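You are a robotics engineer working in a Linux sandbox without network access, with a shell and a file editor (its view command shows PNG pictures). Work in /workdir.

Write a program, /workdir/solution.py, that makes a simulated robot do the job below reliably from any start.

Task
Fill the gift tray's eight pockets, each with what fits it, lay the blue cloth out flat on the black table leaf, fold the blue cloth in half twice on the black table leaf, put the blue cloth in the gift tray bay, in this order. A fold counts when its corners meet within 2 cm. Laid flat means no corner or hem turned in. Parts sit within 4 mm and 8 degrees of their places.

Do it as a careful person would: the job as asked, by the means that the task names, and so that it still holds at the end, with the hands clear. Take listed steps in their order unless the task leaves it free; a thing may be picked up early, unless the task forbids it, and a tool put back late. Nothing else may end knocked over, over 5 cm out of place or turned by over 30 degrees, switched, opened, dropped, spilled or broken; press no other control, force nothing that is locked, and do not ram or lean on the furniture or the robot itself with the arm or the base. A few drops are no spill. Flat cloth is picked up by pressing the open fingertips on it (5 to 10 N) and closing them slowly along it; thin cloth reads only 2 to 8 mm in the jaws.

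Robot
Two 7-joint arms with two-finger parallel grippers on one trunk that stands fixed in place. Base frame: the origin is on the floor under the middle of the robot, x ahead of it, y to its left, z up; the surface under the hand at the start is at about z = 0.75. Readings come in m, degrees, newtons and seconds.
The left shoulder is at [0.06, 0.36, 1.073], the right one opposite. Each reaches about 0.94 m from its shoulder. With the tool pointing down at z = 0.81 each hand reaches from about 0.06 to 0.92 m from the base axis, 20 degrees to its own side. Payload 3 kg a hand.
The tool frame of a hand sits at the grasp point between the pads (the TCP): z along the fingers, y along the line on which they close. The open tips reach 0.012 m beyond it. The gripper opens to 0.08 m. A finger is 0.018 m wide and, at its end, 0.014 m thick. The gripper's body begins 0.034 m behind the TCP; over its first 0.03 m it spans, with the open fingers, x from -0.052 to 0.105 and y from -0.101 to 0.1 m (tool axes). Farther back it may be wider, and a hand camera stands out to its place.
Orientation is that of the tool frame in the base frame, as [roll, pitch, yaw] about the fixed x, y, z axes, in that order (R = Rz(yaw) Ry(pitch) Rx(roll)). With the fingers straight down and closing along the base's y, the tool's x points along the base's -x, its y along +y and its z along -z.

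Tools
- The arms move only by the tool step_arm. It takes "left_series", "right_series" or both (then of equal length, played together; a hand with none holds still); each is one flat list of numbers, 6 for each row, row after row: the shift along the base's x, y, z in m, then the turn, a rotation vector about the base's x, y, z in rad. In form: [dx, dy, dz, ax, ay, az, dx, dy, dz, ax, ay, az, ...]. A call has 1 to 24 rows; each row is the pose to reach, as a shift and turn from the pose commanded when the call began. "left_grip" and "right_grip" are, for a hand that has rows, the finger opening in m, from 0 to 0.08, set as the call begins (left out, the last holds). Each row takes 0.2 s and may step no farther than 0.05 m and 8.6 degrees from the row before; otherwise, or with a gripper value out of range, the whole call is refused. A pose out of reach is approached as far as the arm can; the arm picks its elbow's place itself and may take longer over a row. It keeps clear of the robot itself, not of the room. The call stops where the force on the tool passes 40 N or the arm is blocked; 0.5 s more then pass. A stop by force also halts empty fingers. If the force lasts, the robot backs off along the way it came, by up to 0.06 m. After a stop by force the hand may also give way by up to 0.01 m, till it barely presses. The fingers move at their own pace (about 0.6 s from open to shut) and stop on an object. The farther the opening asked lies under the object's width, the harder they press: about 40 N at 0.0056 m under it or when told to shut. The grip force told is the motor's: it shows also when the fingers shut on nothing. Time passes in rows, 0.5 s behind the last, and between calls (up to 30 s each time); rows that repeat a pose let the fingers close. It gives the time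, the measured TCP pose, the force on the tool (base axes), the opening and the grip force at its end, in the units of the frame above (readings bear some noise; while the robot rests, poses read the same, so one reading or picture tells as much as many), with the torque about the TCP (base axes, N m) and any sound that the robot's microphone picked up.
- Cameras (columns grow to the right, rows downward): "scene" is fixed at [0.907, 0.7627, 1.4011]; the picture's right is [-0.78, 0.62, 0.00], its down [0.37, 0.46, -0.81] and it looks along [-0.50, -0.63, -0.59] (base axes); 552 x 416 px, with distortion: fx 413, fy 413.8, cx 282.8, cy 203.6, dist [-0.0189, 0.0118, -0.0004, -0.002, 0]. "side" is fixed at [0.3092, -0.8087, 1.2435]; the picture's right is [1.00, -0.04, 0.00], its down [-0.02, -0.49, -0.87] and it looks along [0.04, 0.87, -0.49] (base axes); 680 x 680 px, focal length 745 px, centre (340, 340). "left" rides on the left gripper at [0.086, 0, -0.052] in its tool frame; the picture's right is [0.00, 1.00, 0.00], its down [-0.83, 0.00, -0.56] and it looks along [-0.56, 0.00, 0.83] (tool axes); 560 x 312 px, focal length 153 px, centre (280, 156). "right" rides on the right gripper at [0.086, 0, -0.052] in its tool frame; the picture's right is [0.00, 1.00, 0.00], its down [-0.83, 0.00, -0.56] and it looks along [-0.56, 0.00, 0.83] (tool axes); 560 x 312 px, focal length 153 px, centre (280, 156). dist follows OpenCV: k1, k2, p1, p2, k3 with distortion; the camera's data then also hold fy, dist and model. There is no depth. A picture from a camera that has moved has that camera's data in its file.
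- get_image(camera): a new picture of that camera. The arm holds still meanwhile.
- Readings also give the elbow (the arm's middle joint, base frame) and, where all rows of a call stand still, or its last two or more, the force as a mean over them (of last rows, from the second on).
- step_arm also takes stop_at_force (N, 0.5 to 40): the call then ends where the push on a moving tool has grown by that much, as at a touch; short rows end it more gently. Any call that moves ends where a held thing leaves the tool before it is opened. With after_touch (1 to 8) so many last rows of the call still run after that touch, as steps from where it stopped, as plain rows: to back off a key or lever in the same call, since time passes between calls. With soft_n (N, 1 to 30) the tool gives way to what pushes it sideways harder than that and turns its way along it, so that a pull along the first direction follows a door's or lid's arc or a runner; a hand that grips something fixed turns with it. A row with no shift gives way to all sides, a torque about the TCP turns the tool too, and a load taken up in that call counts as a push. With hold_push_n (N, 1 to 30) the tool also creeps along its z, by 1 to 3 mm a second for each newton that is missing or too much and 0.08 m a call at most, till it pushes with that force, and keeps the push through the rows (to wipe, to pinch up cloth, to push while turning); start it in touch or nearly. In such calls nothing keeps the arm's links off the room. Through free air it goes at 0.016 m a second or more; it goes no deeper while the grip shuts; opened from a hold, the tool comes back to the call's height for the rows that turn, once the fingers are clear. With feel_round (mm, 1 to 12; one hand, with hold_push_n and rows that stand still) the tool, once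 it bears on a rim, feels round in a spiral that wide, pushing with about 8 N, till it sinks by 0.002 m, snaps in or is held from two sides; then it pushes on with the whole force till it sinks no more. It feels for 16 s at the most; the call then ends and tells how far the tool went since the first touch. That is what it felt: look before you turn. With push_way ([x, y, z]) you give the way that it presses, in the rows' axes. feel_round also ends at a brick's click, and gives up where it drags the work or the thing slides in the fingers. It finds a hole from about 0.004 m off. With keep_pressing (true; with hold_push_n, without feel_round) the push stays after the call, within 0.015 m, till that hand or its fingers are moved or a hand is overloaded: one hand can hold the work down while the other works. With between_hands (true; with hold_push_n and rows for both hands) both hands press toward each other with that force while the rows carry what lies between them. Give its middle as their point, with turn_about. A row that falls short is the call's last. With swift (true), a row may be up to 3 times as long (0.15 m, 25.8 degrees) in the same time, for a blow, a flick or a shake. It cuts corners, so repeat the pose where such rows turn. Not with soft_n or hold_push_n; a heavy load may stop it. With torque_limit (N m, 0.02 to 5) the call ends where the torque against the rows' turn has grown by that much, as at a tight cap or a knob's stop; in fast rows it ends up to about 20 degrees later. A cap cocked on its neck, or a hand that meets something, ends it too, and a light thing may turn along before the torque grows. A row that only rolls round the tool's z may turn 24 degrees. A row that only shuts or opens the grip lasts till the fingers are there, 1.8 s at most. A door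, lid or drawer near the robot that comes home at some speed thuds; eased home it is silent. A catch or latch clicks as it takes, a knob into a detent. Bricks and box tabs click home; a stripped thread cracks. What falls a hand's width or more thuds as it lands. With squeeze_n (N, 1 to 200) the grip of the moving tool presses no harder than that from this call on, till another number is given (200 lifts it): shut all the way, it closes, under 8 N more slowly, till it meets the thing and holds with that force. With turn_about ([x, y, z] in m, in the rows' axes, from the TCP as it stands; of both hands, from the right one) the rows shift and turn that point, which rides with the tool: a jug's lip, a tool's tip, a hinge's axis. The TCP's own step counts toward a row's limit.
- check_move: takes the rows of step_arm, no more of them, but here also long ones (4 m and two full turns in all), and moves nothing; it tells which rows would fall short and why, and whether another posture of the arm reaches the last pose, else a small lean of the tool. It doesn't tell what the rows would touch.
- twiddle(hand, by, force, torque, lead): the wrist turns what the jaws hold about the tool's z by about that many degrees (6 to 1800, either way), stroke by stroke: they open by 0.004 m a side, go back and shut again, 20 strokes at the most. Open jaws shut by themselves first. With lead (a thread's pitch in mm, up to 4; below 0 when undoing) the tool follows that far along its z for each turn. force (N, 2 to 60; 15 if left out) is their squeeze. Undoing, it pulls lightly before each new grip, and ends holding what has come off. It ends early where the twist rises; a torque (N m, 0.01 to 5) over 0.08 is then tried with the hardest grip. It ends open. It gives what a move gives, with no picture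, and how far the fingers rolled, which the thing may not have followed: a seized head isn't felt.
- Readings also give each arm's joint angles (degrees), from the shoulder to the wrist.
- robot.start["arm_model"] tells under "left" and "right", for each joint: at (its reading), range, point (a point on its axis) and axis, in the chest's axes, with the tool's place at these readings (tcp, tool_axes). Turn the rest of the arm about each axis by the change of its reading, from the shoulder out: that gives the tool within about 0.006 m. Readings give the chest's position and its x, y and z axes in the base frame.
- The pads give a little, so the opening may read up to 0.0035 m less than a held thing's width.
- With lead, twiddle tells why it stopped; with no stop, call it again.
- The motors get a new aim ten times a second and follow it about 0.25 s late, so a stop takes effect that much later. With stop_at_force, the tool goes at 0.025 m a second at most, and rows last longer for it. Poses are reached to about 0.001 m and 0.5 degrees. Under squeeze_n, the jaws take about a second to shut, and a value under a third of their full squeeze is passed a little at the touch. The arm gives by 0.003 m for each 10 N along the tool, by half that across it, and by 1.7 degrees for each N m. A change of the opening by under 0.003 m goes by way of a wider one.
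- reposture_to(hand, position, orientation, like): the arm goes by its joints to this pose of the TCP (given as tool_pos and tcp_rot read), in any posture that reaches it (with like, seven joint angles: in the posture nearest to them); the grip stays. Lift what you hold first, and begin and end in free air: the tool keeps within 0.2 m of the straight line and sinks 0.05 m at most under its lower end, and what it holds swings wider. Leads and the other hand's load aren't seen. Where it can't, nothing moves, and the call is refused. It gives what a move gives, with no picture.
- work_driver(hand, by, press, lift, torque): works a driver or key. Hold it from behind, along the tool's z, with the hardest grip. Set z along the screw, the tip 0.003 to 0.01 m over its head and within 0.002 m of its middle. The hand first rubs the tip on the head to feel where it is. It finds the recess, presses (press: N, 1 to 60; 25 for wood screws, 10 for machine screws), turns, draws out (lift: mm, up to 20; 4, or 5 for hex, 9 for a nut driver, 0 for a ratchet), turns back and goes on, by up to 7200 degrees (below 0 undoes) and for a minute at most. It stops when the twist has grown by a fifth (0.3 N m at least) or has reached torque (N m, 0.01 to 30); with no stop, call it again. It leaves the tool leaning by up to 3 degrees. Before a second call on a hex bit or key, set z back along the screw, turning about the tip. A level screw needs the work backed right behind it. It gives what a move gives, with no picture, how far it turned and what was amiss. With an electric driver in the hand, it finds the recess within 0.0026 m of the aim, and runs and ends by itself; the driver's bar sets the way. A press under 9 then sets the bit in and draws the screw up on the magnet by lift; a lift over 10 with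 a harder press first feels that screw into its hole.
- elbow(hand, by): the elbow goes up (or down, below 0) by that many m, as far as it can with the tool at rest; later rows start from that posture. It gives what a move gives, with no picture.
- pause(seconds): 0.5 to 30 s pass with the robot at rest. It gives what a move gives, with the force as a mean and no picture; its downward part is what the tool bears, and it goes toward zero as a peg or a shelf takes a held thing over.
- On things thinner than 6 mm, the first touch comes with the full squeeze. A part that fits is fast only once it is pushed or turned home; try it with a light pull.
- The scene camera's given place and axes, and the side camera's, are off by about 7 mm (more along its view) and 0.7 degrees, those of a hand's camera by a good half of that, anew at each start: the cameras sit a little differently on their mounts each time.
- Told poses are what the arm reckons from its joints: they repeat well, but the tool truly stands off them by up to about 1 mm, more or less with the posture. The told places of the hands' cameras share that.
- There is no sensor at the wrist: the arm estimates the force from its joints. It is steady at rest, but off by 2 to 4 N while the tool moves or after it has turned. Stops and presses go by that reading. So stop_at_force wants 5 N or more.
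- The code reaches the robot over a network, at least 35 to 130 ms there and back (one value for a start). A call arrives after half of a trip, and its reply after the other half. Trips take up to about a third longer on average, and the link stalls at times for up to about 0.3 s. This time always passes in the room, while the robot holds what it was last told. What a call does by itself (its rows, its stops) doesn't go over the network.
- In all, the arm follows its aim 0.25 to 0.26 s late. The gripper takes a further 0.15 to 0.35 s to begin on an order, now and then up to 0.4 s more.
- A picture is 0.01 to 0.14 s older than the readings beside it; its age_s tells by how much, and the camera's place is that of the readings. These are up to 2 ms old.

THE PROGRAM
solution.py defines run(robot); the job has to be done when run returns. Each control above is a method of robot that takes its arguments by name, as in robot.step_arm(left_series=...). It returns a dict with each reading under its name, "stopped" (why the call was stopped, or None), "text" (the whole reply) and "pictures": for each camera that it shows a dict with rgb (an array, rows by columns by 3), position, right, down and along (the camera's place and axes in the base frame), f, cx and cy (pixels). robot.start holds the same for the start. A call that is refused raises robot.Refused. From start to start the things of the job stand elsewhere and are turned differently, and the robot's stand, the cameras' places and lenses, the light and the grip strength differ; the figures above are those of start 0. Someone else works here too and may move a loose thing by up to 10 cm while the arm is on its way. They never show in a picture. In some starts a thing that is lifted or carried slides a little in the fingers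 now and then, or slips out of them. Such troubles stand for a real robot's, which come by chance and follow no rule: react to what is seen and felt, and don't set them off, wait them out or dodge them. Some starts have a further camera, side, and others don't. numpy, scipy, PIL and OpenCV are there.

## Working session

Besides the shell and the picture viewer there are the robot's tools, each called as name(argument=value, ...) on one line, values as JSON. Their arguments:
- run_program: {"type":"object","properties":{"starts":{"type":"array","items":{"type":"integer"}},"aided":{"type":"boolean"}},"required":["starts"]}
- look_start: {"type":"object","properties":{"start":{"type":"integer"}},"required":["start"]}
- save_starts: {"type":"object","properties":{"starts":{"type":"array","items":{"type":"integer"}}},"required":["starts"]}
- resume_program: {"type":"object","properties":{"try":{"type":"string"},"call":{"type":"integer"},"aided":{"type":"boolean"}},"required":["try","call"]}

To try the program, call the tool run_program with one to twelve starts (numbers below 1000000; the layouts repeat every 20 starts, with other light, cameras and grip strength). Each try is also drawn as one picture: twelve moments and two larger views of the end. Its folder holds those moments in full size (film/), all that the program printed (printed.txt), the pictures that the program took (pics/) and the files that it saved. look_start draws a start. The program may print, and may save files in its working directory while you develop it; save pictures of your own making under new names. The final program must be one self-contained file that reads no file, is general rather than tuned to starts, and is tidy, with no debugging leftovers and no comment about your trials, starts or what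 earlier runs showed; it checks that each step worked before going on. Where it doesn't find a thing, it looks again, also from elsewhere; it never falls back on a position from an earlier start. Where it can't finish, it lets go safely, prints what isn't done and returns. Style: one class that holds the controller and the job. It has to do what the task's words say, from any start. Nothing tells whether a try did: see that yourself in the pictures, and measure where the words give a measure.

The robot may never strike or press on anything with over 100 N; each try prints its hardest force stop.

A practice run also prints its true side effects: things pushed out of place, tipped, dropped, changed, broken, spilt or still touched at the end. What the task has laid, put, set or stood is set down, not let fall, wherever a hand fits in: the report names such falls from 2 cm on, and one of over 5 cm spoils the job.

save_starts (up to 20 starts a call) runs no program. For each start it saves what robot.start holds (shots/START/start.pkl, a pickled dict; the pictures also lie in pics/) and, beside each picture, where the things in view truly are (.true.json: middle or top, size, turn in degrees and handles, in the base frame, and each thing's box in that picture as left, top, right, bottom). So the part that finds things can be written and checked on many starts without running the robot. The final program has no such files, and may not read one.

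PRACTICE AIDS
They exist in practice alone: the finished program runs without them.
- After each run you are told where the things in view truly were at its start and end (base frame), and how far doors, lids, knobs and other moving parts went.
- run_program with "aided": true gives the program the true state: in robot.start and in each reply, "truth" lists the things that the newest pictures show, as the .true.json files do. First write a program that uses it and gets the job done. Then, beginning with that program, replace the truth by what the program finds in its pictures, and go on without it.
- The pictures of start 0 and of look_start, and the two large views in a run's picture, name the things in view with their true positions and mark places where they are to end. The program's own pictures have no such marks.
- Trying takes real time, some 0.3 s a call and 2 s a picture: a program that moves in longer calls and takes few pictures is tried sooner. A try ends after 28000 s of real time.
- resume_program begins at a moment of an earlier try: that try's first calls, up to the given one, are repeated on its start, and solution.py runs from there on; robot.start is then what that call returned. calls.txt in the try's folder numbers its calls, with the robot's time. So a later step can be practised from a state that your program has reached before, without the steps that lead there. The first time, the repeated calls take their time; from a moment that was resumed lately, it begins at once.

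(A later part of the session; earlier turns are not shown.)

run_program(starts=[161,164,166,169,170,177,160,168,172,162,167,174], aided=true)

```text
start 161: the program ran to its end; ended at 1852 s after 955 calls; force stops 0; side effects: none; picture: runs/108_start161/film.png
truly, at the start (base frame, m): gift tray middle [0.601, -0.296, 0.758], turned -176.0 degrees; cleaner bottle middle [0.518, 0.28, 0.763], turned 78.0 degrees; mini driver middle [0.681, 0.234, 0.758], turned 26.0 degrees; lens brush middle [0.726, 0.116, 0.759], turned 73.0 degrees; gel pot middle [0.786, 0.15, 0.761], turned 84.0 degrees; pad pot middle [0.609, 0.414, 0.76], turned 111.0 degrees; screw vial middle [0.75, 0.051, 0.763], turned -114.0 degrees; hook box middle [0.592, 0.196, 0.759], turned 142.0 degrees; wax cube middle [0.597, 0.361, 0.761], turned 139.0 degrees; blue cloth middle [0.561, 0.006, 0.766], its own corners [[0.554, 0.106, 0.751], [0.539, 0.008, 0.751], [0.509, -0.045, 0.753], [0.6, 0.002, 0.75]], 26% lying open; black table leaf top [0.618, 0.0, 0.75], turned -90.0 degrees; gift tray bay top [0.604, -0.355, 0.753], turned -176.0 degrees; left temple arm middle [0.85, -0.159, 0.779], turned to -0.0 degrees (shut 85.0, open 0.0); box near end wall middle [0.846, 0.166, 0.806], turned to 3.0 degrees (shut 0.0, open 90.0); box near end wall middle [0.845, 0.163, 0.803], turned to 0.0 degrees (shut 0.0, open 90.0); corner tab middle [0.854, 0.212, 0.805], turned to 0.0 degrees (shut 0.0, open 90.0)
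truly, at the end (base frame, m): gift tray middle [0.601, -0.297, 0.758], turned -176.0 degrees; cleaner bottle middle [0.631, -0.219, 0.767], turned -176.0 degrees; mini driver middle [0.64, -0.257, 0.762], turned -177.0 degrees; lens brush middle [0.547, -0.263, 0.763], turned -176.0 degrees; gel pot middle [0.532, -0.222, 0.765], turned -63.0 degrees; pad pot middle [0.568, -0.184, 0.764], turned -74.0 degrees; screw vial middle [0.524, -0.18, 0.767], turned -117.0 degrees; hook box middle [0.656, -0.176, 0.763], turned 4.0 degrees; wax cube middle [0.611, -0.179, 0.765], turned 94.0 degrees; blue cloth middle [0.593, 0.014, 0.752], its own corners [[0.453, 0.11, 0.751], [0.696, 0.149, 0.751], [0.728, -0.094, 0.755], [0.487, -0.11, 0.751]], 97% lying open; black table leaf top [0.618, 0.0, 0.75], turned -90.0 degrees; gift tray bay top [0.604, -0.355, 0.753], turned -176.0 degrees
truly, parts that move: left temple arm turns from 85 (shut) to 0 (open) degrees: -0 at the start, -0 to -0 on the way, -0 at the end; box near end wall turns from 0 (shut) to 90 (open) degrees: 3 at the start, 3 to 3 on the way, 3 at the end; box near end wall turns from 0 (shut) to 90 (open) degrees: 0 at the start, 0 to 0 on the way, 0 at the end; corner tab turns from 0 (shut) to 90 (open) degrees: 0 at the start, 0 to 90 on the way, 0 at the end; lid ear turns from 0 (shut) to 90 (open) degrees: 90 at the start, 90 to 90 on the way, 90 at the end; lid ear turns from 0 (shut) to 90 (open) degrees: 0 at the start, 0 to 0 on the way, 0 at the end; lid ear turns from 0 (shut) to 90 (open) degrees: 0 at the start, 0 to 0 on the way, 0 at the end; right temple arm turns from 88 (shut) to 0 (open) degrees: 0 at the start, 0 to 0 on the way, 0 at the end
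Done: filling the pockets
Not done: laying the cloth flat, folding it and putting it in the bay; the last look at the pockets (time)
8 2385 955

start 164: the program ran to its end; ended at 1593 s after 823 calls; force stops 0; side effects: none; picture: runs/108_start164/film.png
truly, at the start (base frame, m): gift tray middle [0.431, -0.321, 0.758], turned 2.0 degrees; cleaner bottle middle [0.399, 0.472, 0.763], turned 42.0 degrees; mini driver middle [0.379, 0.371, 0.758], turned -107.0 degrees; lens brush middle [0.381, 0.275, 0.759], turned -5.0 degrees; gel pot middle [0.418, 0.161, 0.761], turned -15.0 degrees; pad pot middle [0.572, 0.244, 0.76], turned 84.0 degrees; screw vial middle [0.562, 0.06, 0.763], turned -175.0 degrees; hook box middle [0.64, 0.258, 0.759], turned 75.0 degrees; wax cube middle [0.519, 0.473, 0.761], turned -125.0 degrees; blue cloth middle [0.447, 0.013, 0.765], its own corners [[0.418, 0.115, 0.751], [0.424, -0.003, 0.752], [0.398, -0.062, 0.752], [0.484, 0.005, 0.751]], 30% lying open; black table leaf top [0.468, 0.05, 0.75], turned -90.0 degrees; gift tray bay top [0.428, -0.262, 0.753], turned 2.0 degrees; corner tab middle [0.704, 0.262, 0.805], turned to 0.0 degrees (shut 0.0, open 90.0); lid ear middle [0.712, 0.306, 0.804], turned to 0.0 degrees (shut 0.0, open 90.0); box near end wall middle [0.696, 0.216, 0.806], turned to 3.0 degrees (shut 0.0, open 90.0); box near end wall middle [0.695, 0.214, 0.803], turned to 0.0 degrees (shut 0.0, open 90.0)
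truly, at the end (base frame, m): gift tray middle [0.428, -0.323, 0.758], turned 2.0 degrees; cleaner bottle middle [0.394, -0.398, 0.767], turned 2.0 degrees; mini driver middle [0.387, -0.362, 0.762], turned 2.0 degrees; lens brush middle [0.479, -0.358, 0.763], turned 2.0 degrees; gel pot middle [0.492, -0.399, 0.765], turned 47.0 degrees; pad pot middle [0.456, -0.437, 0.764], turned 73.0 degrees; screw vial middle [0.499, -0.442, 0.767], turned 172.0 degrees; hook box middle [0.368, -0.441, 0.763], turned 1.0 degrees; wax cube middle [0.414, -0.44, 0.765], turned -178.0 degrees; blue cloth middle [0.446, -0.019, 0.759], its own corners [[0.391, -0.094, 0.751], [0.423, -0.094, 0.751], [0.395, -0.077, 0.752], [0.365, 0.076, 0.751]], 35% lying open; black table leaf top [0.468, 0.05, 0.75], turned -90.0 degrees; gift tray bay top [0.426, -0.264, 0.753], turned 2.0 degrees; torn plastic bag middle [0.616, 0.584, 0.752], its own corners [[0.571, 0.483, 0.752], [0.663, 0.483, 0.751], [0.663, 0.693, 0.753], [0.571, 0.693, 0.753]], 100% lying open; lid ear middle [0.696, 0.466, 0.814], turned to 90.0 degrees (shut 0.0, open 90.0); box near end wall middle [0.691, 0.453, 0.766], turned to 90.0 degrees (shut 0.0, open 90.0)
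truly, parts that move: corner tab turns from 0 (shut) to 90 (open) degrees: 0 at the start, 0 to 90 on the way, 90 at the end; lid ear turns from 0 (shut) to 90 (open) degrees: 0 at the start, 0 to 90 on the way, 90 at the end; box near end wall turns from 0 (shut) to 90 (open) degrees: 3 at the start, 3 to 3 on the way, 3 at the end; box near end wall turns from 0 (shut) to 90 (open) degrees: 0 at the start, 0 to 0 on the way, 0 at the end; corner tab turns from 0 (shut) to 90 (open) degrees: 0 at the start, 0 to 5 on the way, 5 at the end; box near end wall turns from 0 (shut) to 90 (open) degrees: 3 at the start, 0 to 90 on the way, 90 at the end; left temple arm turns from 85 (shut) to 0 (open) degrees: -0 at the start, -0 to -0 on the way, -0 at the end; corner tab turns from 0 (shut) to 90 (open) degrees: 0 at the start, 0 to 0 on the way, 0 at the end
Done: filling the pockets
Not done: laying the cloth flat, folding it and putting it in the bay; the last look at the pockets (time)
8 2414 823

start 166: the program ran to its end; ended at 1161 s after 691 calls; force stops 0; side effects: none; picture: runs/108_start166/film.png
truly, at the start (base frame, m): gift tray middle [0.389, -0.338, 0.758], turned 3.0 degrees; cleaner bottle middle [0.33, 0.39, 0.763], turned -174.0 degrees; mini driver middle [0.341, 0.51, 0.758], turned 68.0 degrees; lens brush middle [0.563, 0.141, 0.759], turned -96.0 degrees; gel pot middle [0.496, 0.373, 0.761], turned 3.0 degrees; pad pot middle [0.279, 0.334, 0.76], turned -123.0 degrees; screw vial middle [0.574, 0.288, 0.763], turned -46.0 degrees; hook box middle [0.338, 0.236, 0.759], turned -13.0 degrees; wax cube middle [0.295, -0.015, 0.761], turned 41.0 degrees; blue cloth middle [0.452, 0.026, 0.766], its own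 corners [[0.393, 0.118, 0.751], [0.427, 0.004, 0.752], [0.448, -0.039, 0.774], [0.494, 0.109, 0.751]], 31% lying open; black table leaf top [0.418, 0.05, 0.75], turned -90.0 degrees; gift tray bay top [0.386, -0.279, 0.753], turned 3.0 degrees; corner tab middle [0.654, 0.262, 0.805], turned to 0.0 degrees (shut 0.0, open 90.0); lid ear middle [0.662, 0.306, 0.804], turned to 0.0 degrees (shut 0.0, open 90.0); corner tab middle [0.653, 0.26, 0.803], turned to 0.0 degrees (shut 0.0, open 90.0); lid ear middle [0.661, 0.304, 0.802], turned to 0.0 degrees (shut 0.0, open 90.0)
truly, at the end (base frame, m): gift tray middle [0.389, -0.335, 0.758], turned 2.0 degrees; cleaner bottle middle [0.356, -0.411, 0.767], turned 3.0 degrees; mini driver middle [0.348, -0.374, 0.762], turned 2.0 degrees; lens brush middle [0.441, -0.37, 0.763], turned 2.0 degrees; gel pot middle [0.454, -0.412, 0.765], turned 83.0 degrees; pad pot middle [0.418, -0.448, 0.764], turned -120.0 degrees; screw vial middle [0.461, -0.453, 0.767], turned -56.0 degrees; hook box middle [0.33, -0.454, 0.763], turned 2.0 degrees; wax cube middle [0.375, -0.452, 0.765], turned 3.0 degrees; blue cloth middle [0.389, -0.276, 0.758], its own corners [[0.326, -0.225, 0.755], [0.336, -0.215, 0.757], [0.336, -0.213, 0.759], [0.33, -0.218, 0.759]], 25% lying open; black table leaf top [0.418, 0.05, 0.75], turned -90.0 degrees; gift tray bay top [0.386, -0.276, 0.753], turned 2.0 degrees; torn plastic bag middle [0.566, 0.584, 0.752], its own corners [[0.521, 0.483, 0.752], [0.613, 0.483, 0.751], [0.613, 0.693, 0.753], [0.521, 0.693, 0.753]], 100% lying open; lid ear middle [0.646, 0.466, 0.814], turned to 90.0 degrees (shut 0.0, open 90.0); corner tab middle [0.643, 0.467, 0.769], turned to 90.0 degrees (shut 0.0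, open 90.0); box near end wall middle [0.641, 0.453, 0.766], turned to 90.0 degrees (shut 0.0, open 90.0)
truly, parts that move: corner tab turns from 0 (shut) to 90 (open) degrees: 0 at the start, 0 to 5 on the way, 0 at the end; lid ear turns from 0 (shut) to 90 (open) degrees: 0 at the start, 0 to 0 on the way, 0 at the end; corner tab turns from 0 (shut) to 90 (open) degrees: 0 at the start, 0 to 0 on the way, 0 at the end; lid ear turns from 0 (shut) to 90 (open) degrees: 0 at the start, 0 to 0 on the way, 0 at the end; corner tab turns from 0 (shut) to 90 (open) degrees: 0 at the start, 0 to 90 on the way, 90 at the end; left temple arm turns from 85 (shut) to 0 (open) degrees: -0 at the start, -0 to -0 on the way, -0 at the end; box near end wall turns from 0 (shut) to 90 (open) degrees: 3 at the start, 3 to 3 on the way, 3 at the end; box near end wall turns from 0 (shut) to 90 (open) degrees: 0 at the start, 0 to 0 on the way, 0 at the end
Done: filling the pockets
Done: laying the cloth flat, folding it and putting it in the bay
Done: the last look at the pockets
8 1566 691

start 169: the program ran to its end; ended at 1074 s after 557 calls; force stops 0; side effects: none; picture: runs/108_start169/film.png
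truly, at the start (base frame, m): gift tray middle [0.436, -0.423, 0.758], turned -3.0 degrees; cleaner bottle middle [0.479, 0.351, 0.763], turned -85.0 degrees; mini driver middle [0.505, 0.148, 0.758], turned -69.0 degrees; lens brush middle [0.592, 0.221, 0.759], turned 118.0 degrees; gel pot middle [0.367, 0.185, 0.761], turned -79.0 degrees; pad pot middle [0.566, 0.145, 0.76], turned 17.0 degrees; screw vial middle [0.437, 0.115, 0.763], turned 13.0 degrees; hook box middle [0.492, 0.016, 0.759], turned -179.0 degrees; wax cube middle [0.565, 0.051, 0.761], turned 136.0 degrees; blue cloth middle [0.468, -0.099, 0.767], its own corners [[0.469, -0.003, 0.751], [0.446, -0.102, 0.751], [0.422, -0.148, 0.751], [0.508, -0.093, 0.75]], 25% lying open; black table leaf top [0.468, -0.05, 0.75], turned -90.0 degrees; gift tray bay top [0.439, -0.364, 0.753], turned -3.0 degrees; box near end wall middle [0.696, 0.116, 0.806], turned to 3.0 degrees (shut 0.0, open 90.0); corner tab middle [0.691, 0.069, 0.807], turned to 5.0 degrees (shut 0.0, open 90.0); box near end wall middle [0.695, 0.114, 0.803], turned to 0.0 degrees (shut 0.0, open 90.0); corner tab middle [0.691, 0.066, 0.804], turned to 0.0 degrees (shut 0.0, open 90.0)
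truly, at the end (base frame, m): gift tray middle [0.435, -0.419, 0.758], turned -3.0 degrees; cleaner bottle middle [0.395, -0.492, 0.767], turned -3.0 degrees; mini driver middle [0.392, -0.453, 0.762], turned -2.0 degrees; lens brush middle [0.485, -0.458, 0.763], turned -3.0 degrees; gel pot middle [0.493, -0.499, 0.765], turned -7.0 degrees; pad pot middle [0.453, -0.534, 0.764], turned 3.0 degrees; screw vial middle [0.498, -0.542, 0.767], turned -5.0 degrees; hook box middle [0.366, -0.531, 0.763], turned 178.0 degrees; wax cube middle [0.412, -0.534, 0.765], turned 178.0 degrees; blue cloth middle [0.436, -0.366, 0.759], its own corners [[0.387, -0.302, 0.772], [0.382, -0.307, 0.758], [0.386, -0.301, 0.757], [0.39, -0.303, 0.758]], 25% lying open; black table leaf top [0.468, -0.05, 0.75], turned -90.0 degrees; gift tray bay top [0.438, -0.36, 0.753], turned -3.0 degrees; torn plastic bag middle [0.616, 0.484, 0.752], its own corners [[0.571, 0.383, 0.752], [0.663, 0.383, 0.751], [0.663, 0.593, 0.753], [0.571, 0.593, 0.753]], 100% lying open
truly, parts that move: box near end wall turns from 0 (shut) to 90 (open) degrees: 3 at the start, 3 to 3 on the way, 3 at the end; corner tab turns from 0 (shut) to 90 (open) degrees: 5 at the start, 0 to 5 on the way, 5 at the end; box near end wall turns from 0 (shut) to 90 (open) degrees: 0 at the start, 0 to 0 on the way, 0 at the end; corner tab turns from 0 (shut) to 90 (open) degrees: 0 at the start, 0 to 0 on the way, 0 at the end; lid ear turns from 0 (shut) to 90 (open) degrees: 90 at the start, 90 to 90 on the way, 90 at the end; tuck flap turns from 0 (shut) to 105 (open) degrees: 90 at the start, 90 to 90 on the way, 90 at the end; lid ear turns from 0 (shut) to 90 (open) degrees: 0 at the start, 0 to 0 on the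 way, 0 at the end; lid ear turns from 0 (shut) to 90 (open) degrees: 0 at the start, 0 to 0 on the way, 0 at the end
Done: filling the pockets
Done: laying the cloth flat, folding it and putting it in the bay
Done: the last look at the pockets
8 1556 557

start 170: the program ran to its end; ended at 1160 s after 607 calls; force stops 0; side effects: none; picture: runs/108_start170/film.png
truly, at the start (base frame, m): gift tray middle [0.44, -0.284, 0.758], turned 9.0 degrees; cleaner bottle middle [0.417, 0.253, 0.763], turned -158.0 degrees; mini driver middle [0.348, 0.411, 0.758], turned -64.0 degrees; lens brush middle [0.447, 0.433, 0.759], turned 54.0 degrees; gel pot middle [0.493, 0.331, 0.761], turned 132.0 degrees; pad pot middle [0.577, 0.063, 0.76], turned -173.0 degrees; screw vial middle [0.602, 0.132, 0.763], turned -86.0 degrees; hook box middle [0.477, 0.166, 0.759], turned 38.0 degrees; wax cube middle [0.529, 0.4, 0.761], turned -179.0 degrees; blue cloth middle [0.435, 0.018, 0.768], its own corners [[0.42, 0.122, 0.751], [0.406, 0.011, 0.752], [0.385, -0.054, 0.761], [0.49, 0.028, 0.751]], 28% lying open; black table leaf top [0.468, 0.05, 0.75], turned -90.0 degrees; gift tray bay top [0.431, -0.225, 0.753], turned 9.0 degrees; left temple arm middle [0.7, -0.109, 0.779], turned to -0.0 degrees (shut 85.0, open 0.0); right temple arm middle [0.798, -0.198, 0.78], turned to 0.0 degrees (shut 88.0, open 0.0); corner tab middle [0.691, 0.169, 0.807], turned to 5.0 degrees (shut 0.0, open 90.0); box near end wall middle [0.696, 0.216, 0.806], turned to 3.0 degrees (shut 0.0, open 90.0)
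truly, at the end (base frame, m): gift tray middle [0.44, -0.281, 0.758], turned 8.0 degrees; cleaner bottle middle [0.415, -0.359, 0.767], turned 8.0 degrees; mini driver middle [0.406, -0.323, 0.762], turned 8.0 degrees; lens brush middle [0.495, -0.31, 0.763], turned 8.0 degrees; gel pot middle [0.512, -0.349, 0.765], turned -137.0 degrees; pad pot middle [0.479, -0.39, 0.764], turned 180.0 degrees; screw vial middle [0.524, -0.389, 0.767], turned -76.0 degrees; hook box middle [0.393, -0.404, 0.763], turned 8.0 degrees; wax cube middle [0.438, -0.397, 0.765], turned -172.0 degrees; blue cloth middle [0.429, -0.227, 0.759], its own corners [[0.358, -0.188, 0.755], [0.368, -0.174, 0.756], [0.364, -0.177, 0.759], [0.386, -0.193, 0.759]], 25% lying open; black table leaf top [0.468, 0.05, 0.75], turned -90.0 degrees; gift tray bay top [0.431, -0.222, 0.753], turned 8.0 degrees; torn plastic bag middle [0.616, 0.584, 0.752], its own corners [[0.571, 0.483, 0.752], [0.663, 0.483, 0.751], [0.663, 0.693, 0.753], [0.571, 0.693, 0.753]], 100% lying open; box near end wall middle [0.691, 0.453, 0.766], turned to 90.0 degrees (shut 0.0, open 90.0)
truly, parts that move: left temple arm turns from 85 (shut) to 0 (open) degrees: -0 at the start, -0 to -0 on the way, -0 at the end; right temple arm turns from 88 (shut) to 0 (open) degrees: 0 at the start, 0 to 0 on the way, 0 at the end; corner tab turns from 0 (shut) to 90 (open) degrees: 5 at the start, 0 to 90 on the way, 0 at the end; box near end wall turns from 0 (shut) to 90 (open) degrees: 3 at the start, 0 to 90 on the way, 90 at the end; corner tab turns from 0 (shut) to 90 (open) degrees: 0 at the start, 0 to 5 on the way, 5 at the end; lid ear turns from 0 (shut) to 90 (open) degrees: 0 at the start, 0 to 0 on the way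, 0 at the end; corner tab turns from 0 (shut) to 90 (open) degrees: 0 at the start, 0 to 0 on the way, 0 at the end; lid ear turns from 0 (shut) to 90 (open) degrees: 0 at the start, 0 to 0 on the way, 0 at the end
Done: filling the pockets
Done: laying the cloth flat, folding it and putting it in the bay
Done: the last look at the pockets
8 1659 607

start 177: the program ran to its end; ended at 1549 s after 789 calls; force stops 5, the hardest at 40 N; side effects: none; picture: runs/108_start177/film.png
truly, at the start (base frame, m): gift tray middle [0.315, -0.347, 0.758], turned -2.0 degrees; cleaner bottle middle [0.384, 0.43, 0.763], turned -15.0 degrees; mini driver middle [0.413, 0.093, 0.758], turned -10.0 degrees; lens brush middle [0.331, 0.247, 0.759], turned -148.0 degrees; gel pot middle [0.296, 0.145, 0.761], turned 88.0 degrees; pad pot middle [0.376, 0.339, 0.76], turned 3.0 degrees; screw vial middle [0.505, 0.357, 0.763], turned -138.0 degrees; hook box middle [0.488, 0.153, 0.759], turned -53.0 degrees; wax cube middle [0.428, 0.215, 0.761], turned -14.0 degrees; blue cloth middle [0.299, -0.014, 0.766], its own corners [[0.261, 0.079, 0.751], [0.285, -0.024, 0.75], [0.318, -0.125, 0.751], [0.365, 0.06, 0.752]], 35% lying open; black table leaf top [0.368, 0.0, 0.75], turned -90.0 degrees; gift tray bay top [0.317, -0.288, 0.753], turned -2.0 degrees; right temple arm middle [0.698, -0.248, 0.78], turned to 0.0 degrees (shut 88.0, open 0.0); left temple arm middle [0.6, -0.159, 0.779], turned to -0.0 degrees (shut 85.0, open 0.0); clear glasses middle [0.696, -0.154, 0.775], turned 136.0 degrees; box near end wall middle [0.596, 0.166, 0.806], turned to 3.0 degrees (shut 0.0, open 90.0)
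truly, at the end (base frame, m): gift tray middle [0.317, -0.348, 0.758], turned -2.0 degrees; cleaner bottle middle [0.278, -0.422, 0.767], turned -2.0 degrees; mini driver middle [0.275, -0.383, 0.762], turned 179.0 degrees; lens brush middle [0.368, -0.386, 0.763], turned -2.0 degrees; gel pot middle [0.378, -0.429, 0.765], turned 161.0 degrees; pad pot middle [0.339, -0.463, 0.764], turned 119.0 degrees; screw vial middle [0.381, -0.47, 0.767], turned -158.0 degrees; hook box middle [0.249, -0.461, 0.763], turned 177.0 degrees; wax cube middle [0.296, -0.462, 0.765], turned -1.0 degrees; blue cloth middle [0.412, 0.019, 0.758], its own corners [[0.459, -0.138, 0.758], [0.449, 0.09, 0.751], [0.451, 0.151, 0.758], [0.325, 0.028, 0.751]], 55% lying open; black table leaf top [0.368, 0.0, 0.75], turned -90.0 degrees; gift tray bay top [0.319, -0.289, 0.753], turned -2.0 degrees; torn plastic bag middle [0.516, 0.534, 0.752], its own corners [[0.471, 0.433, 0.752], [0.563, 0.433, 0.751], [0.563, 0.643, 0.753], [0.471, 0.643, 0.753]], 100% lying open; lid ear middle [0.596, 0.416, 0.814], turned to 90.0 degrees (shut 0.0, open 90.0); box near end wall middle [0.591, 0.403, 0.766], turned to 90.0 degrees (shut 0.0, open 90.0); tuck flap middle [0.675, 0.42, 0.843], turned to 90.0 degrees (shut 0.0, open 105.0)
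truly, parts that move: right temple arm turns from 88 (shut) to 0 (open) degrees: 0 at the start, 0 to 0 on the way, 0 at the end; left temple arm turns from 85 (shut) to 0 (open) degrees: -0 at the start, -0 to -0 on the way, -0 at the end; box near end wall turns from 0 (shut) to 90 (open) degrees: 3 at the start, 0 to 90 on the way, 90 at the end; tuck flap turns from 0 (shut) to 105 (open) degrees: 90 at the start, 90 to 90 on the way, 90 at the end; lid ear turns from 0 (shut) to 90 (open) degrees: 0 at the start, 0 to 0 on the way, 0 at the end; lid ear turns from 0 (shut) to 90 (open) degrees: 0 at the start, 0 to 0 on the way, 0 at the end; lid ear turns from 0 (shut) to 90 (open) degrees: 90 at the start, 90 to 90 on the way, 90 at the end; corner tab turns from 0 (shut) to 90 (open) degrees: 0 at the start, 0 to 90 on the way, 90 at the end
Done: filling the pockets
Not done: laying the cloth flat, folding it and putting it in the bay; the last look at the pockets (time)
8 2411 789

start 160: the program ran to its end; ended at 1325 s after 650 calls; force stops 0; side effects: none; picture: runs/108_start160/film.png
truly, at the start (base frame, m): gift tray middle [0.382, -0.228, 0.758], turned -7.0 degrees; cleaner bottle middle [0.398, 0.32, 0.763], turned -135.0 degrees; mini driver middle [0.54, 0.131, 0.758], turned -135.0 degrees; lens brush middle [0.529, 0.256, 0.759], turned -170.0 degrees; gel pot middle [0.429, 0.208, 0.761], turned -27.0 degrees; pad pot middle [0.492, 0.573, 0.76], turned -49.0 degrees; screw vial middle [0.583, 0.357, 0.763], turned 23.0 degrees; hook box middle [0.516, 0.337, 0.759], turned -8.0 degrees; wax cube middle [0.374, 0.414, 0.761], turned -104.0 degrees; blue cloth middle [0.392, 0.049, 0.765], its own corners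 [[0.362, 0.155, 0.751], [0.368, 0.041, 0.75], [0.42, -0.065, 0.751], [0.458, 0.119, 0.751]], 35% lying open; black table leaf top [0.418, 0.1, 0.75], turned -90.0 degrees; gift tray bay top [0.389, -0.17, 0.753], turned -7.0 degrees; corner tab middle [0.654, 0.312, 0.805], turned to 0.0 degrees (shut 0.0, open 90.0); corner tab middle [0.653, 0.31, 0.803], turned to 0.0 degrees (shut 0.0, open 90.0); box near end wall middle [0.646, 0.266, 0.806], turned to 3.0 degrees (shut 0.0, open 90.0); lid ear middle [0.662, 0.357, 0.804], turned to 0.0 degrees (shut 0.0, open 90.0)
truly, at the end (base frame, m): gift tray middle [0.383, -0.23, 0.758], turned -7.0 degrees; cleaner bottle middle [0.339, -0.3, 0.767], turned -7.0 degrees; mini driver middle [0.337, -0.262, 0.762], turned -7.0 degrees; lens brush middle [0.429, -0.273, 0.763], turned -7.0 degrees; gel pot middle [0.436, -0.317, 0.765], turned 41.0 degrees; pad pot middle [0.393, -0.347, 0.764], turned -77.0 degrees; screw vial middle [0.435, -0.358, 0.767], turned -5.0 degrees; hook box middle [0.305, -0.337, 0.763], turned -7.0 degrees; wax cube middle [0.351, -0.343, 0.765], turned -97.0 degrees; blue cloth middle [0.396, -0.174, 0.759], its own corners [[0.355, -0.101, 0.756], [0.365, -0.098, 0.755], [0.366, -0.104, 0.758], [0.345, -0.114, 0.755]], 25% lying open; black table leaf top [0.418, 0.1, 0.75], turned -90.0 degrees; gift tray bay top [0.39, -0.171, 0.753], turned -7.0 degrees; torn plastic bag middle [0.565, 0.634, 0.752], its own corners [[0.521, 0.533, 0.752], [0.613, 0.533, 0.751], [0.613, 0.743, 0.753], [0.521, 0.743, 0.753]], 100% lying open; lid ear middle [0.646, 0.516, 0.814], turned to 90.0 degrees (shut 0.0, open 90.0); corner tab middle [0.643, 0.517, 0.769], turned to 90.0 degrees (shut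 0.0, open 90.0); corner tab middle [0.643, 0.49, 0.769], turned to 90.0 degrees (shut 0.0, open 90.0)
truly, parts that move: corner tab turns from 0 (shut) to 90 (open) degrees: 0 at the start, 0 to 5 on the way, 5 at the end; corner tab turns from 0 (shut) to 90 (open) degrees: 0 at the start, 0 to 0 on the way, 0 at the end; box near end wall turns from 0 (shut) to 90 (open) degrees: 3 at the start, 0 to 90 on the way, 0 at the end; lid ear turns from 0 (shut) to 90 (open) degrees: 0 at the start, 0 to 90 on the way, 90 at the end; box near end wall turns from 0 (shut) to 90 (open) degrees: 3 at the start, 3 to 3 on the way, 3 at the end; box near end wall turns from 0 (shut) to 90 (open) degrees: 0 at the start, 0 to 0 on the way, 0 at the end; left temple arm turns from 85 (shut) to 0 (open) degrees: -0 at the start, -0 to -0 on the way, -0 at the end; corner tab turns from 0 (shut) to 90 (open) degrees: 0 at the start, 0 to 90 on the way, 0 at the end
Done: filling the pockets
Done: laying the cloth flat, folding it and putting it in the bay
Done: the last look at the pockets
8 1897 650

start 168: the program ran to its end; ended at 1190 s after 684 calls; force stops 0; side effects: none; picture: runs/108_start168/film.png
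truly, at the start (base frame, m): gift tray middle [0.495, -0.509, 0.758], turned -173.0 degrees; cleaner bottle middle [0.447, 0.441, 0.763], turned 103.0 degrees; mini driver middle [0.594, 0.075, 0.758], turned -168.0 degrees; lens brush middle [0.667, 0.197, 0.759], turned -154.0 degrees; gel pot middle [0.559, 0.206, 0.761], turned -43.0 degrees; pad pot middle [0.474, 0.174, 0.76], turned 143.0 degrees; screw vial middle [0.588, 0.267, 0.763], turned -54.0 degrees; hook box middle [0.482, 0.097, 0.759], turned -51.0 degrees; wax cube middle [0.616, 0.015, 0.761], turned 106.0 degrees; blue cloth middle [0.494, -0.054, 0.766], its own corners [[0.422, 0.04, 0.77], [0.461, -0.063, 0.752], [0.477, -0.172, 0.751], [0.587, 0.004, 0.751]], 37% lying open; black table leaf top [0.518, -0.05, 0.75], turned -90.0 degrees; gift tray bay top [0.503, -0.568, 0.753], turned -173.0 degrees; corner tab middle [0.754, 0.162, 0.805], turned to 0.0 degrees (shut 0.0, open 90.0); box near end wall middle [0.746, 0.116, 0.806], turned to 3.0 degrees (shut 0.0, open 90.0); lid ear middle [0.762, 0.207, 0.804], turned to 0.0 degrees (shut 0.0, open 90.0); corner tab middle [0.741, 0.069, 0.807], turned to 5.0 degrees (shut 0.0, open 90.0)
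truly, at the end (base frame, m): gift tray middle [0.496, -0.507, 0.758], turned -173.0 degrees; cleaner bottle middle [0.523, -0.428, 0.767], turned -173.0 degrees; mini driver middle [0.533, -0.464, 0.762], turned -173.0 degrees; lens brush middle [0.44, -0.477, 0.763], turned -173.0 degrees; gel pot middle [0.424, -0.438, 0.765], turned -141.0 degrees; pad pot middle [0.457, -0.396, 0.764], turned 136.0 degrees; screw vial middle [0.413, -0.396, 0.771], turned 168.0 degrees; hook box middle [0.544, -0.383, 0.763], turned -173.0 degrees; wax cube middle [0.499, -0.389, 0.765], turned 98.0 degrees; blue cloth middle [0.497, -0.574, 0.758], its own corners [[0.429, -0.525, 0.756], [0.431, -0.524, 0.756], [0.43, -0.527, 0.758], [0.425, -0.535, 0.755]], 26% lying open; black table leaf top [0.518, -0.05, 0.75], turned -90.0 degrees; gift tray bay top [0.504, -0.565, 0.753], turned -173.0 degrees; torn plastic bag middle [0.665, 0.484, 0.752], its own corners [[0.621, 0.383, 0.752], [0.713, 0.383, 0.751], [0.713, 0.593, 0.753], [0.621, 0.593, 0.753]], 100% lying open
truly, parts that move: corner tab turns from 0 (shut) to 90 (open) degrees: 0 at the start, 0 to 5 on the way, 5 at the end; box near end wall turns from 0 (shut) to 90 (open) degrees: 3 at the start, 0 to 90 on the way, 90 at the end; lid ear turns from 0 (shut) to 90 (open) degrees: 0 at the start, 0 to 90 on the way, 90 at the end; lid ear turns from 0 (shut) to 90 (open) degrees: 90 at the start, 90 to 90 on the way, 90 at the end; lid ear turns from 0 (shut) to 90 (open) degrees: 0 at the start, 0 to 0 on the way, 0 at the end; tuck flap turns from 0 (shut) to 105 (open) degrees: 90 at the start, 90 to 90 on the way, 90 at the end; corner tab turns from 0 (shut) to 90 (open) degrees: 0 at the start, 0 to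 90 on the way, 90 at the end; left temple arm turns from 85 (shut) to 0 (open) degrees: -0 at the start, -0 to -0 on the way, -0 at the end
Done: filling the pockets
Done: laying the cloth flat, folding it and putting it in the bay
Not done: the last look at the pockets (no pocket holds the screw vial)
7 1529 684

start 172: the program ran to its end; ended at 1585 s after 779 calls; force stops 0; side effects: none; picture: runs/108_start172/film.png
truly, at the start (base frame, m): gift tray middle [0.501, -0.36, 0.758], turned 4.0 degrees; cleaner bottle middle [0.574, 0.398, 0.763], turned -68.0 degrees; mini driver middle [0.422, 0.249, 0.758], turned 171.0 degrees; lens brush middle [0.559, 0.121, 0.759], turned 51.0 degrees; gel pot middle [0.525, 0.209, 0.761], turned -134.0 degrees; pad pot middle [0.589, 0.215, 0.76], turned 103.0 degrees; screw vial middle [0.674, 0.18, 0.763], turned -15.0 degrees; hook box middle [0.663, 0.254, 0.759], turned 111.0 degrees; wax cube middle [0.402, 0.418, 0.761], turned 31.0 degrees; blue cloth middle [0.502, -0.055, 0.764], its own corners [[0.474, 0.041, 0.751], [0.483, -0.073, 0.752], [0.484, -0.156, 0.751], [0.592, 0.008, 0.751]], 34% lying open; black table leaf top [0.518, 0.0, 0.75], turned -90.0 degrees; gift tray bay top [0.497, -0.301, 0.753], turned 4.0 degrees; left temple arm middle [0.75, -0.159, 0.779], turned to -0.0 degrees (shut 85.0, open 0.0); box near end wall middle [0.746, 0.166, 0.806], turned to 3.0 degrees (shut 0.0, open 90.0); corner tab middle [0.754, 0.212, 0.805], turned to 0.0 degrees (shut 0.0, open 90.0); corner tab middle [0.741, 0.119, 0.807], turned to 5.0 degrees (shut 0.0, open 90.0)
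truly, at the end (base frame, m): gift tray middle [0.5, -0.359, 0.758], turned 4.0 degrees; cleaner bottle middle [0.469, -0.436, 0.767], turned 4.0 degrees; mini driver middle [0.462, -0.399, 0.762], turned 4.0 degrees; lens brush middle [0.553, -0.392, 0.763], turned 4.0 degrees; gel pot middle [0.568, -0.434, 0.765], turned -55.0 degrees; pad pot middle [0.532, -0.472, 0.764], turned 96.0 degrees; screw vial middle [0.576, -0.475, 0.767], turned -22.0 degrees; hook box middle [0.445, -0.48, 0.763], turned 4.0 degrees; wax cube middle [0.49, -0.477, 0.765], turned 4.0 degrees; blue cloth middle [0.485, -0.054, 0.756], its own corners [[0.417, -0.096, 0.754], [0.421, -0.105, 0.756], [0.416, 0.017, 0.759], [0.424, 0.039, 0.762]], 36% lying open; black table leaf top [0.518, 0.0, 0.75], turned -90.0 degrees; gift tray bay top [0.495, -0.301, 0.753], turned 4.0 degrees; torn plastic bag middle [0.666, 0.534, 0.752], its own corners [[0.621, 0.433, 0.752], [0.713, 0.433, 0.751], [0.713, 0.643, 0.753], [0.621, 0.643, 0.753]], 100% lying open
truly, parts that move: left temple arm turns from 85 (shut) to 0 (open) degrees: -0 at the start, -0 to -0 on the way, -0 at the end; box near end wall turns from 0 (shut) to 90 (open) degrees: 3 at the start, 0 to 90 on the way, 3 at the end; corner tab turns from 0 (shut) to 90 (open) degrees: 0 at the start, 0 to 5 on the way, 5 at the end; lid ear turns from 0 (shut) to 90 (open) degrees: 90 at the start, 90 to 90 on the way, 90 at the end; lid ear turns from 0 (shut) to 90 (open) degrees: 0 at the start, 0 to 0 on the way, 0 at the end; corner tab turns from 0 (shut) to 90 (open) degrees: 0 at the start, 0 to 90 on the way, 0 at the end; corner tab turns from 0 (shut) to 90 (open) degrees: 0 at the start, 0 to 0 on the way, 0 at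 the end; box near end wall turns from 0 (shut) to 90 (open) degrees: 3 at the start, 3 to 3 on the way, 3 at the end
Done: filling the pockets
Not done: laying the cloth flat, folding it and putting it in the bay; the last look at the pockets (time)
8 2549 779

start 162: the program ran to its end; ended at 1175 s after 664 calls; force stops 1, the hardest at 40 N; side effects: none; picture: runs/108_start162/film.png
truly, at the start (base frame, m): gift tray middle [0.501, -0.394, 0.758], turned -176.0 degrees; cleaner bottle middle [0.571, 0.392, 0.763], turned 175.0 degrees; mini driver middle [0.433, 0.393, 0.758], turned 110.0 degrees; lens brush middle [0.416, 0.202, 0.759], turned 98.0 degrees; gel pot middle [0.563, 0.184, 0.761], turned 15.0 degrees; pad pot middle [0.623, 0.299, 0.76], turned -106.0 degrees; screw vial middle [0.623, 0.068, 0.763], turned 162.0 degrees; hook box middle [0.526, 0.094, 0.759], turned 95.0 degrees; wax cube middle [0.553, 0.3, 0.761], turned 92.0 degrees; blue cloth middle [0.475, -0.06, 0.765], its own corners [[0.442, 0.041, 0.751], [0.433, -0.061, 0.752], [0.502, -0.201, 0.751], [0.554, -0.002, 0.751]], 36% lying open; black table leaf top [0.518, 0.0, 0.75], turned -90.0 degrees; gift tray bay top [0.504, -0.453, 0.753], turned -176.0 degrees; box near end wall middle [0.746, 0.166, 0.806], turned to 3.0 degrees (shut 0.0, open 90.0); corner tab middle [0.754, 0.212, 0.805], turned to 0.0 degrees (shut 0.0, open 90.0); corner tab middle [0.753, 0.21, 0.803], turned to 0.0 degrees (shut 0.0, open 90.0); box near end wall middle [0.745, 0.164, 0.803], turned to 0.0 degrees (shut 0.0, open 90.0)
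truly, at the end (base frame, m): gift tray middle [0.498, -0.386, 0.758], turned -178.0 degrees; cleaner bottle middle [0.531, -0.309, 0.767], turned -178.0 degrees; mini driver middle [0.538, -0.347, 0.762], turned -177.0 degrees; lens brush middle [0.445, -0.35, 0.763], turned -178.0 degrees; gel pot middle [0.434, -0.309, 0.765], turned -87.0 degrees; pad pot middle [0.471, -0.271, 0.764], turned -116.0 degrees; screw vial middle [0.425, -0.271, 0.769], turned -26.0 degrees; hook box middle [0.557, -0.266, 0.763], turned -178.0 degrees; wax cube middle [0.511, -0.268, 0.765], turned 91.0 degrees; blue cloth middle [0.5, -0.451, 0.757], its own corners [[0.435, -0.401, 0.756], [0.439, -0.395, 0.758], [0.442, -0.393, 0.759], [0.441, -0.397, 0.76]], 26% lying open; black table leaf top [0.518, 0.0, 0.75], turned -90.0 degrees; gift tray bay top [0.5, -0.445, 0.753], turned -178.0 degrees; torn plastic bag middle [0.666, 0.534, 0.752], its own corners [[0.621, 0.433, 0.752], [0.713, 0.433, 0.751], [0.713, 0.643, 0.753], [0.621, 0.643, 0.753]], 100% lying open
truly, parts that move: box near end wall turns from 0 (shut) to 90 (open) degrees: 3 at the start, 3 to 3 on the way, 3 at the end; corner tab turns from 0 (shut) to 90 (open) degrees: 0 at the start, 0 to 5 on the way, 5 at the end; corner tab turns from 0 (shut) to 90 (open) degrees: 0 at the start, 0 to 0 on the way, 0 at the end; box near end wall turns from 0 (shut) to 90 (open) degrees: 0 at the start, 0 to 0 on the way, 0 at the end; lid ear turns from 0 (shut) to 90 (open) degrees: 90 at the start, 90 to 90 on the way, 90 at the end; lid ear turns from 0 (shut) to 90 (open) degrees: 0 at the start, 0 to 0 on the way, 0 at the end; lid ear turns from 0 (shut) to 90 (open) degrees: 0 at the start, 0 to 0 on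 the way, 0 at the end; corner tab turns from 0 (shut) to 90 (open) degrees: 0 at the start, 0 to 90 on the way, 90 at the end
Done: filling the pockets
Done: laying the cloth flat, folding it and putting it in the bay
Done: the last look at the pockets
8 1557 664

start 167: the program ran to its end; ended at 914 s after 570 calls; force stops 0; side effects: post box lid was changed; picture: runs/108_start167/film.png
truly, at the start (base frame, m): gift tray middle [0.396, -0.46, 0.758], turned 0.0 degrees; cleaner bottle middle [0.279, 0.31, 0.763], turned -82.0 degrees; mini driver middle [0.49, 0.146, 0.758], turned -140.0 degrees; lens brush middle [0.364, 0.406, 0.759], turned 168.0 degrees; gel pot middle [0.357, 0.099, 0.761], turned 161.0 degrees; pad pot middle [0.53, 0.032, 0.76], turned 158.0 degrees; screw vial middle [0.484, 0.35, 0.763], turned -56.0 degrees; hook box middle [0.388, 0.319, 0.759], turned 113.0 degrees; wax cube middle [0.525, -0.125, 0.761], turned 102.0 degrees; blue cloth middle [0.386, -0.037, 0.766], its own corners [[0.347, 0.053, 0.751], [0.342, -0.053, 0.752], [0.362, -0.149, 0.751], [0.442, 0.002, 0.751]], 33% lying open; black table leaf top [0.418, -0.05, 0.75], turned -90.0 degrees; gift tray bay top [0.396, -0.401, 0.753], turned 0.0 degrees; corner tab middle [0.641, 0.069, 0.807], turned to 5.0 degrees (shut 0.0, open 90.0); box near end wall middle [0.646, 0.116, 0.806], turned to 3.0 degrees (shut 0.0, open 90.0); box near end wall middle [0.645, 0.114, 0.803], turned to 0.0 degrees (shut 0.0, open 90.0); corner tab middle [0.641, 0.067, 0.804], turned to 0.0 degrees (shut 0.0, open 90.0)
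truly, at the end (base frame, m): gift tray middle [0.396, -0.459, 0.758], turned -1.0 degrees; cleaner bottle middle [0.358, -0.533, 0.767], turned -1.0 degrees; mini driver middle [0.353, -0.496, 0.762], turned -1.0 degrees; lens brush middle [0.446, -0.497, 0.763], turned 0.0 degrees; gel pot middle [0.457, -0.538, 0.765], turned -140.0 degrees; pad pot middle [0.418, -0.574, 0.764], turned 143.0 degrees; screw vial middle [0.386, -0.138, 0.761], turned -12.0 degrees; hook box middle [0.33, -0.575, 0.763], turned -1.0 degrees; wax cube middle [0.376, -0.575, 0.765], turned 89.0 degrees; blue cloth middle [0.386, -0.037, 0.766], its own corners [[0.347, 0.053, 0.751], [0.342, -0.053, 0.752], [0.362, -0.15, 0.751], [0.442, 0.002, 0.751]], 33% lying open; black table leaf top [0.418, -0.05, 0.75], turned -90.0 degrees; gift tray bay top [0.396, -0.4, 0.753], turned -1.0 degrees; torn plastic bag middle [0.565, 0.484, 0.752], its own corners [[0.521, 0.383, 0.752], [0.613, 0.383, 0.751], [0.613, 0.593, 0.753], [0.521, 0.593, 0.753]], 100% lying open; lid ear middle [0.645, 0.353, 0.809], turned to 90.0 degrees (shut 0.0, open 90.0); black mailer bag middle [0.706, -0.653, 0.767], its own corners [[0.56, -0.562, 0.767], [0.543, -0.706, 0.767], [0.86, -0.744, 0.767], [0.878, -0.6, 0.768]], 100% lying open; black mailer bag middle [0.71, -0.653, 0.77], its own corners [[0.568, -0.556, 0.77], [0.544, -0.698, 0.771], [0.859, -0.752, 0.77], [0.884, -0.609, 0.771]], 100% lying open
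truly, parts that move: corner tab turns from 0 (shut) to 90 (open) degrees: 5 at the start, 0 to 5 on the way, 5 at the end; box near end wall turns from 0 (shut) to 90 (open) degrees: 3 at the start, 3 to 3 on the way, 3 at the end; box near end wall turns from 0 (shut) to 90 (open) degrees: 0 at the start, 0 to 0 on the way, 0 at the end; corner tab turns from 0 (shut) to 90 (open) degrees: 0 at the start, 0 to 0 on the way, 0 at the end; lid ear turns from 0 (shut) to 90 (open) degrees: 90 at the start, 90 to 90 on the way, 90 at the end; tuck flap turns from 0 (shut) to 105 (open) degrees: 90 at the start, 90 to 90 on the way, 90 at the end; lid ear turns from 0 (shut) to 90 (open) degrees: 0 at the start, 0 to 0 on the way, 0 at the end; lid ear turns from 0 (shut) to 90 (open) degrees: 0 at the start, 0 to 0 on the way, 0 at the end
Not done: filling the pockets; laying the cloth flat, folding it and putting it in the bay; the last look at the pockets (no pocket holds the screw vial)
7 857 570

start 174: the program ran to its end; ended at 886 s after 507 calls; force stops 0; side effects: none; picture: runs/108_start174/film.png
truly, at the start (base frame, m): gift tray middle [0.384, -0.36, 0.758], turned -4.0 degrees; cleaner bottle middle [0.338, 0.262, 0.763], turned -93.0 degrees; mini driver middle [0.368, 0.154, 0.758], turned 62.0 degrees; lens brush middle [0.472, 0.468, 0.759], turned -18.0 degrees; gel pot middle [0.299, 0.132, 0.761], turned 2.0 degrees; pad pot middle [0.44, 0.221, 0.76], turned 95.0 degrees; screw vial middle [0.496, 0.124, 0.763], turned -173.0 degrees; hook box middle [0.504, 0.334, 0.759], turned -111.0 degrees; wax cube middle [0.416, 0.318, 0.761], turned 42.0 degrees; blue cloth middle [0.377, -0.046, 0.767], its own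 corners [[0.319, 0.032, 0.751], [0.358, -0.056, 0.751], [0.447, -0.14, 0.751], [0.41, 0.058, 0.751]], 37% lying open; black table leaf top [0.418, 0.0, 0.75], turned -90.0 degrees; gift tray bay top [0.388, -0.301, 0.753], turned -4.0 degrees; corner tab middle [0.654, 0.212, 0.805], turned to 0.0 degrees (shut 0.0, open 90.0); box near end wall middle [0.646, 0.166, 0.806], turned to 3.0 degrees (shut 0.0, open 90.0); lid ear middle [0.662, 0.256, 0.804], turned to 0.0 degrees (shut 0.0, open 90.0); lid ear middle [0.661, 0.254, 0.802], turned to 0.0 degrees (shut 0.0, open 90.0)
truly, at the end (base frame, m): gift tray middle [0.383, -0.364, 0.758], turned -3.0 degrees; cleaner bottle middle [0.344, -0.436, 0.767], turned -3.0 degrees; mini driver middle [0.34, -0.399, 0.762], turned -3.0 degrees; lens brush middle [0.431, -0.403, 0.763], turned -3.0 degrees; gel pot middle [0.442, -0.445, 0.765], turned 77.0 degrees; pad pot middle [0.401, -0.481, 0.764], turned 78.0 degrees; screw vial middle [0.446, -0.487, 0.767], turned 169.0 degrees; hook box middle [0.313, -0.477, 0.763], turned -3.0 degrees; wax cube middle [0.359, -0.479, 0.765], turned 177.0 degrees; blue cloth middle [0.385, -0.308, 0.758], its own corners [[0.336, -0.243, 0.756], [0.333, -0.249, 0.762], [0.326, -0.25, 0.757], [0.331, -0.244, 0.756]], 25% lying open; black table leaf top [0.418, 0.0, 0.75], turned -90.0 degrees; gift tray bay top [0.386, -0.305, 0.753], turned -3.0 degrees; torn plastic bag middle [0.566, 0.534, 0.752], its own corners [[0.521, 0.433, 0.752], [0.613, 0.433, 0.751], [0.613, 0.643, 0.753], [0.521, 0.643, 0.753]], 100% lying open; lid ear middle [0.646, 0.416, 0.814], turned to 90.0 degrees (shut 0.0, open 90.0); box near end wall middle [0.641, 0.403, 0.766], turned to 90.0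 degrees (shut 0.0, open 90.0); black mailer bag middle [0.706, -0.603, 0.767], its own corners [[0.56, -0.512, 0.767], [0.542, -0.656, 0.767], [0.86, -0.694, 0.767], [0.877, -0.551, 0.768]], 100% lying open
truly, parts that move: corner tab turns from 0 (shut) to 90 (open) degrees: 0 at the start, 0 to 90 on the way, 90 at the end; box near end wall turns from 0 (shut) to 90 (open) degrees: 3 at the start, 0 to 90 on the way, 90 at the end; lid ear turns from 0 (shut) to 90 (open) degrees: 0 at the start, 0 to 0 on the way, 0 at the end; lid ear turns from 0 (shut) to 90 (open) degrees: 0 at the start, 0 to 0 on the way, 0 at the end; lid ear turns from 0 (shut) to 90 (open) degrees: 90 at the start, 90 to 90 on the way, 90 at the end; left temple arm turns from 85 (shut) to 0 (open) degrees: -0 at the start, -0 to -0 on the way, -0 at the end; lid ear turns from 0 (shut) to 90 (open) degrees: 0 at the start, 0 to 90 on the way, 90 at the end; corner tab turns from 0 (shut) to 90 (open) degrees: 5 at the start, 0 to 5 on the way, 5 at the end
Done: filling the pockets
Done: laying the cloth flat, folding it and putting it in the bay
Done: the last look at the pockets
8 1180 507
```

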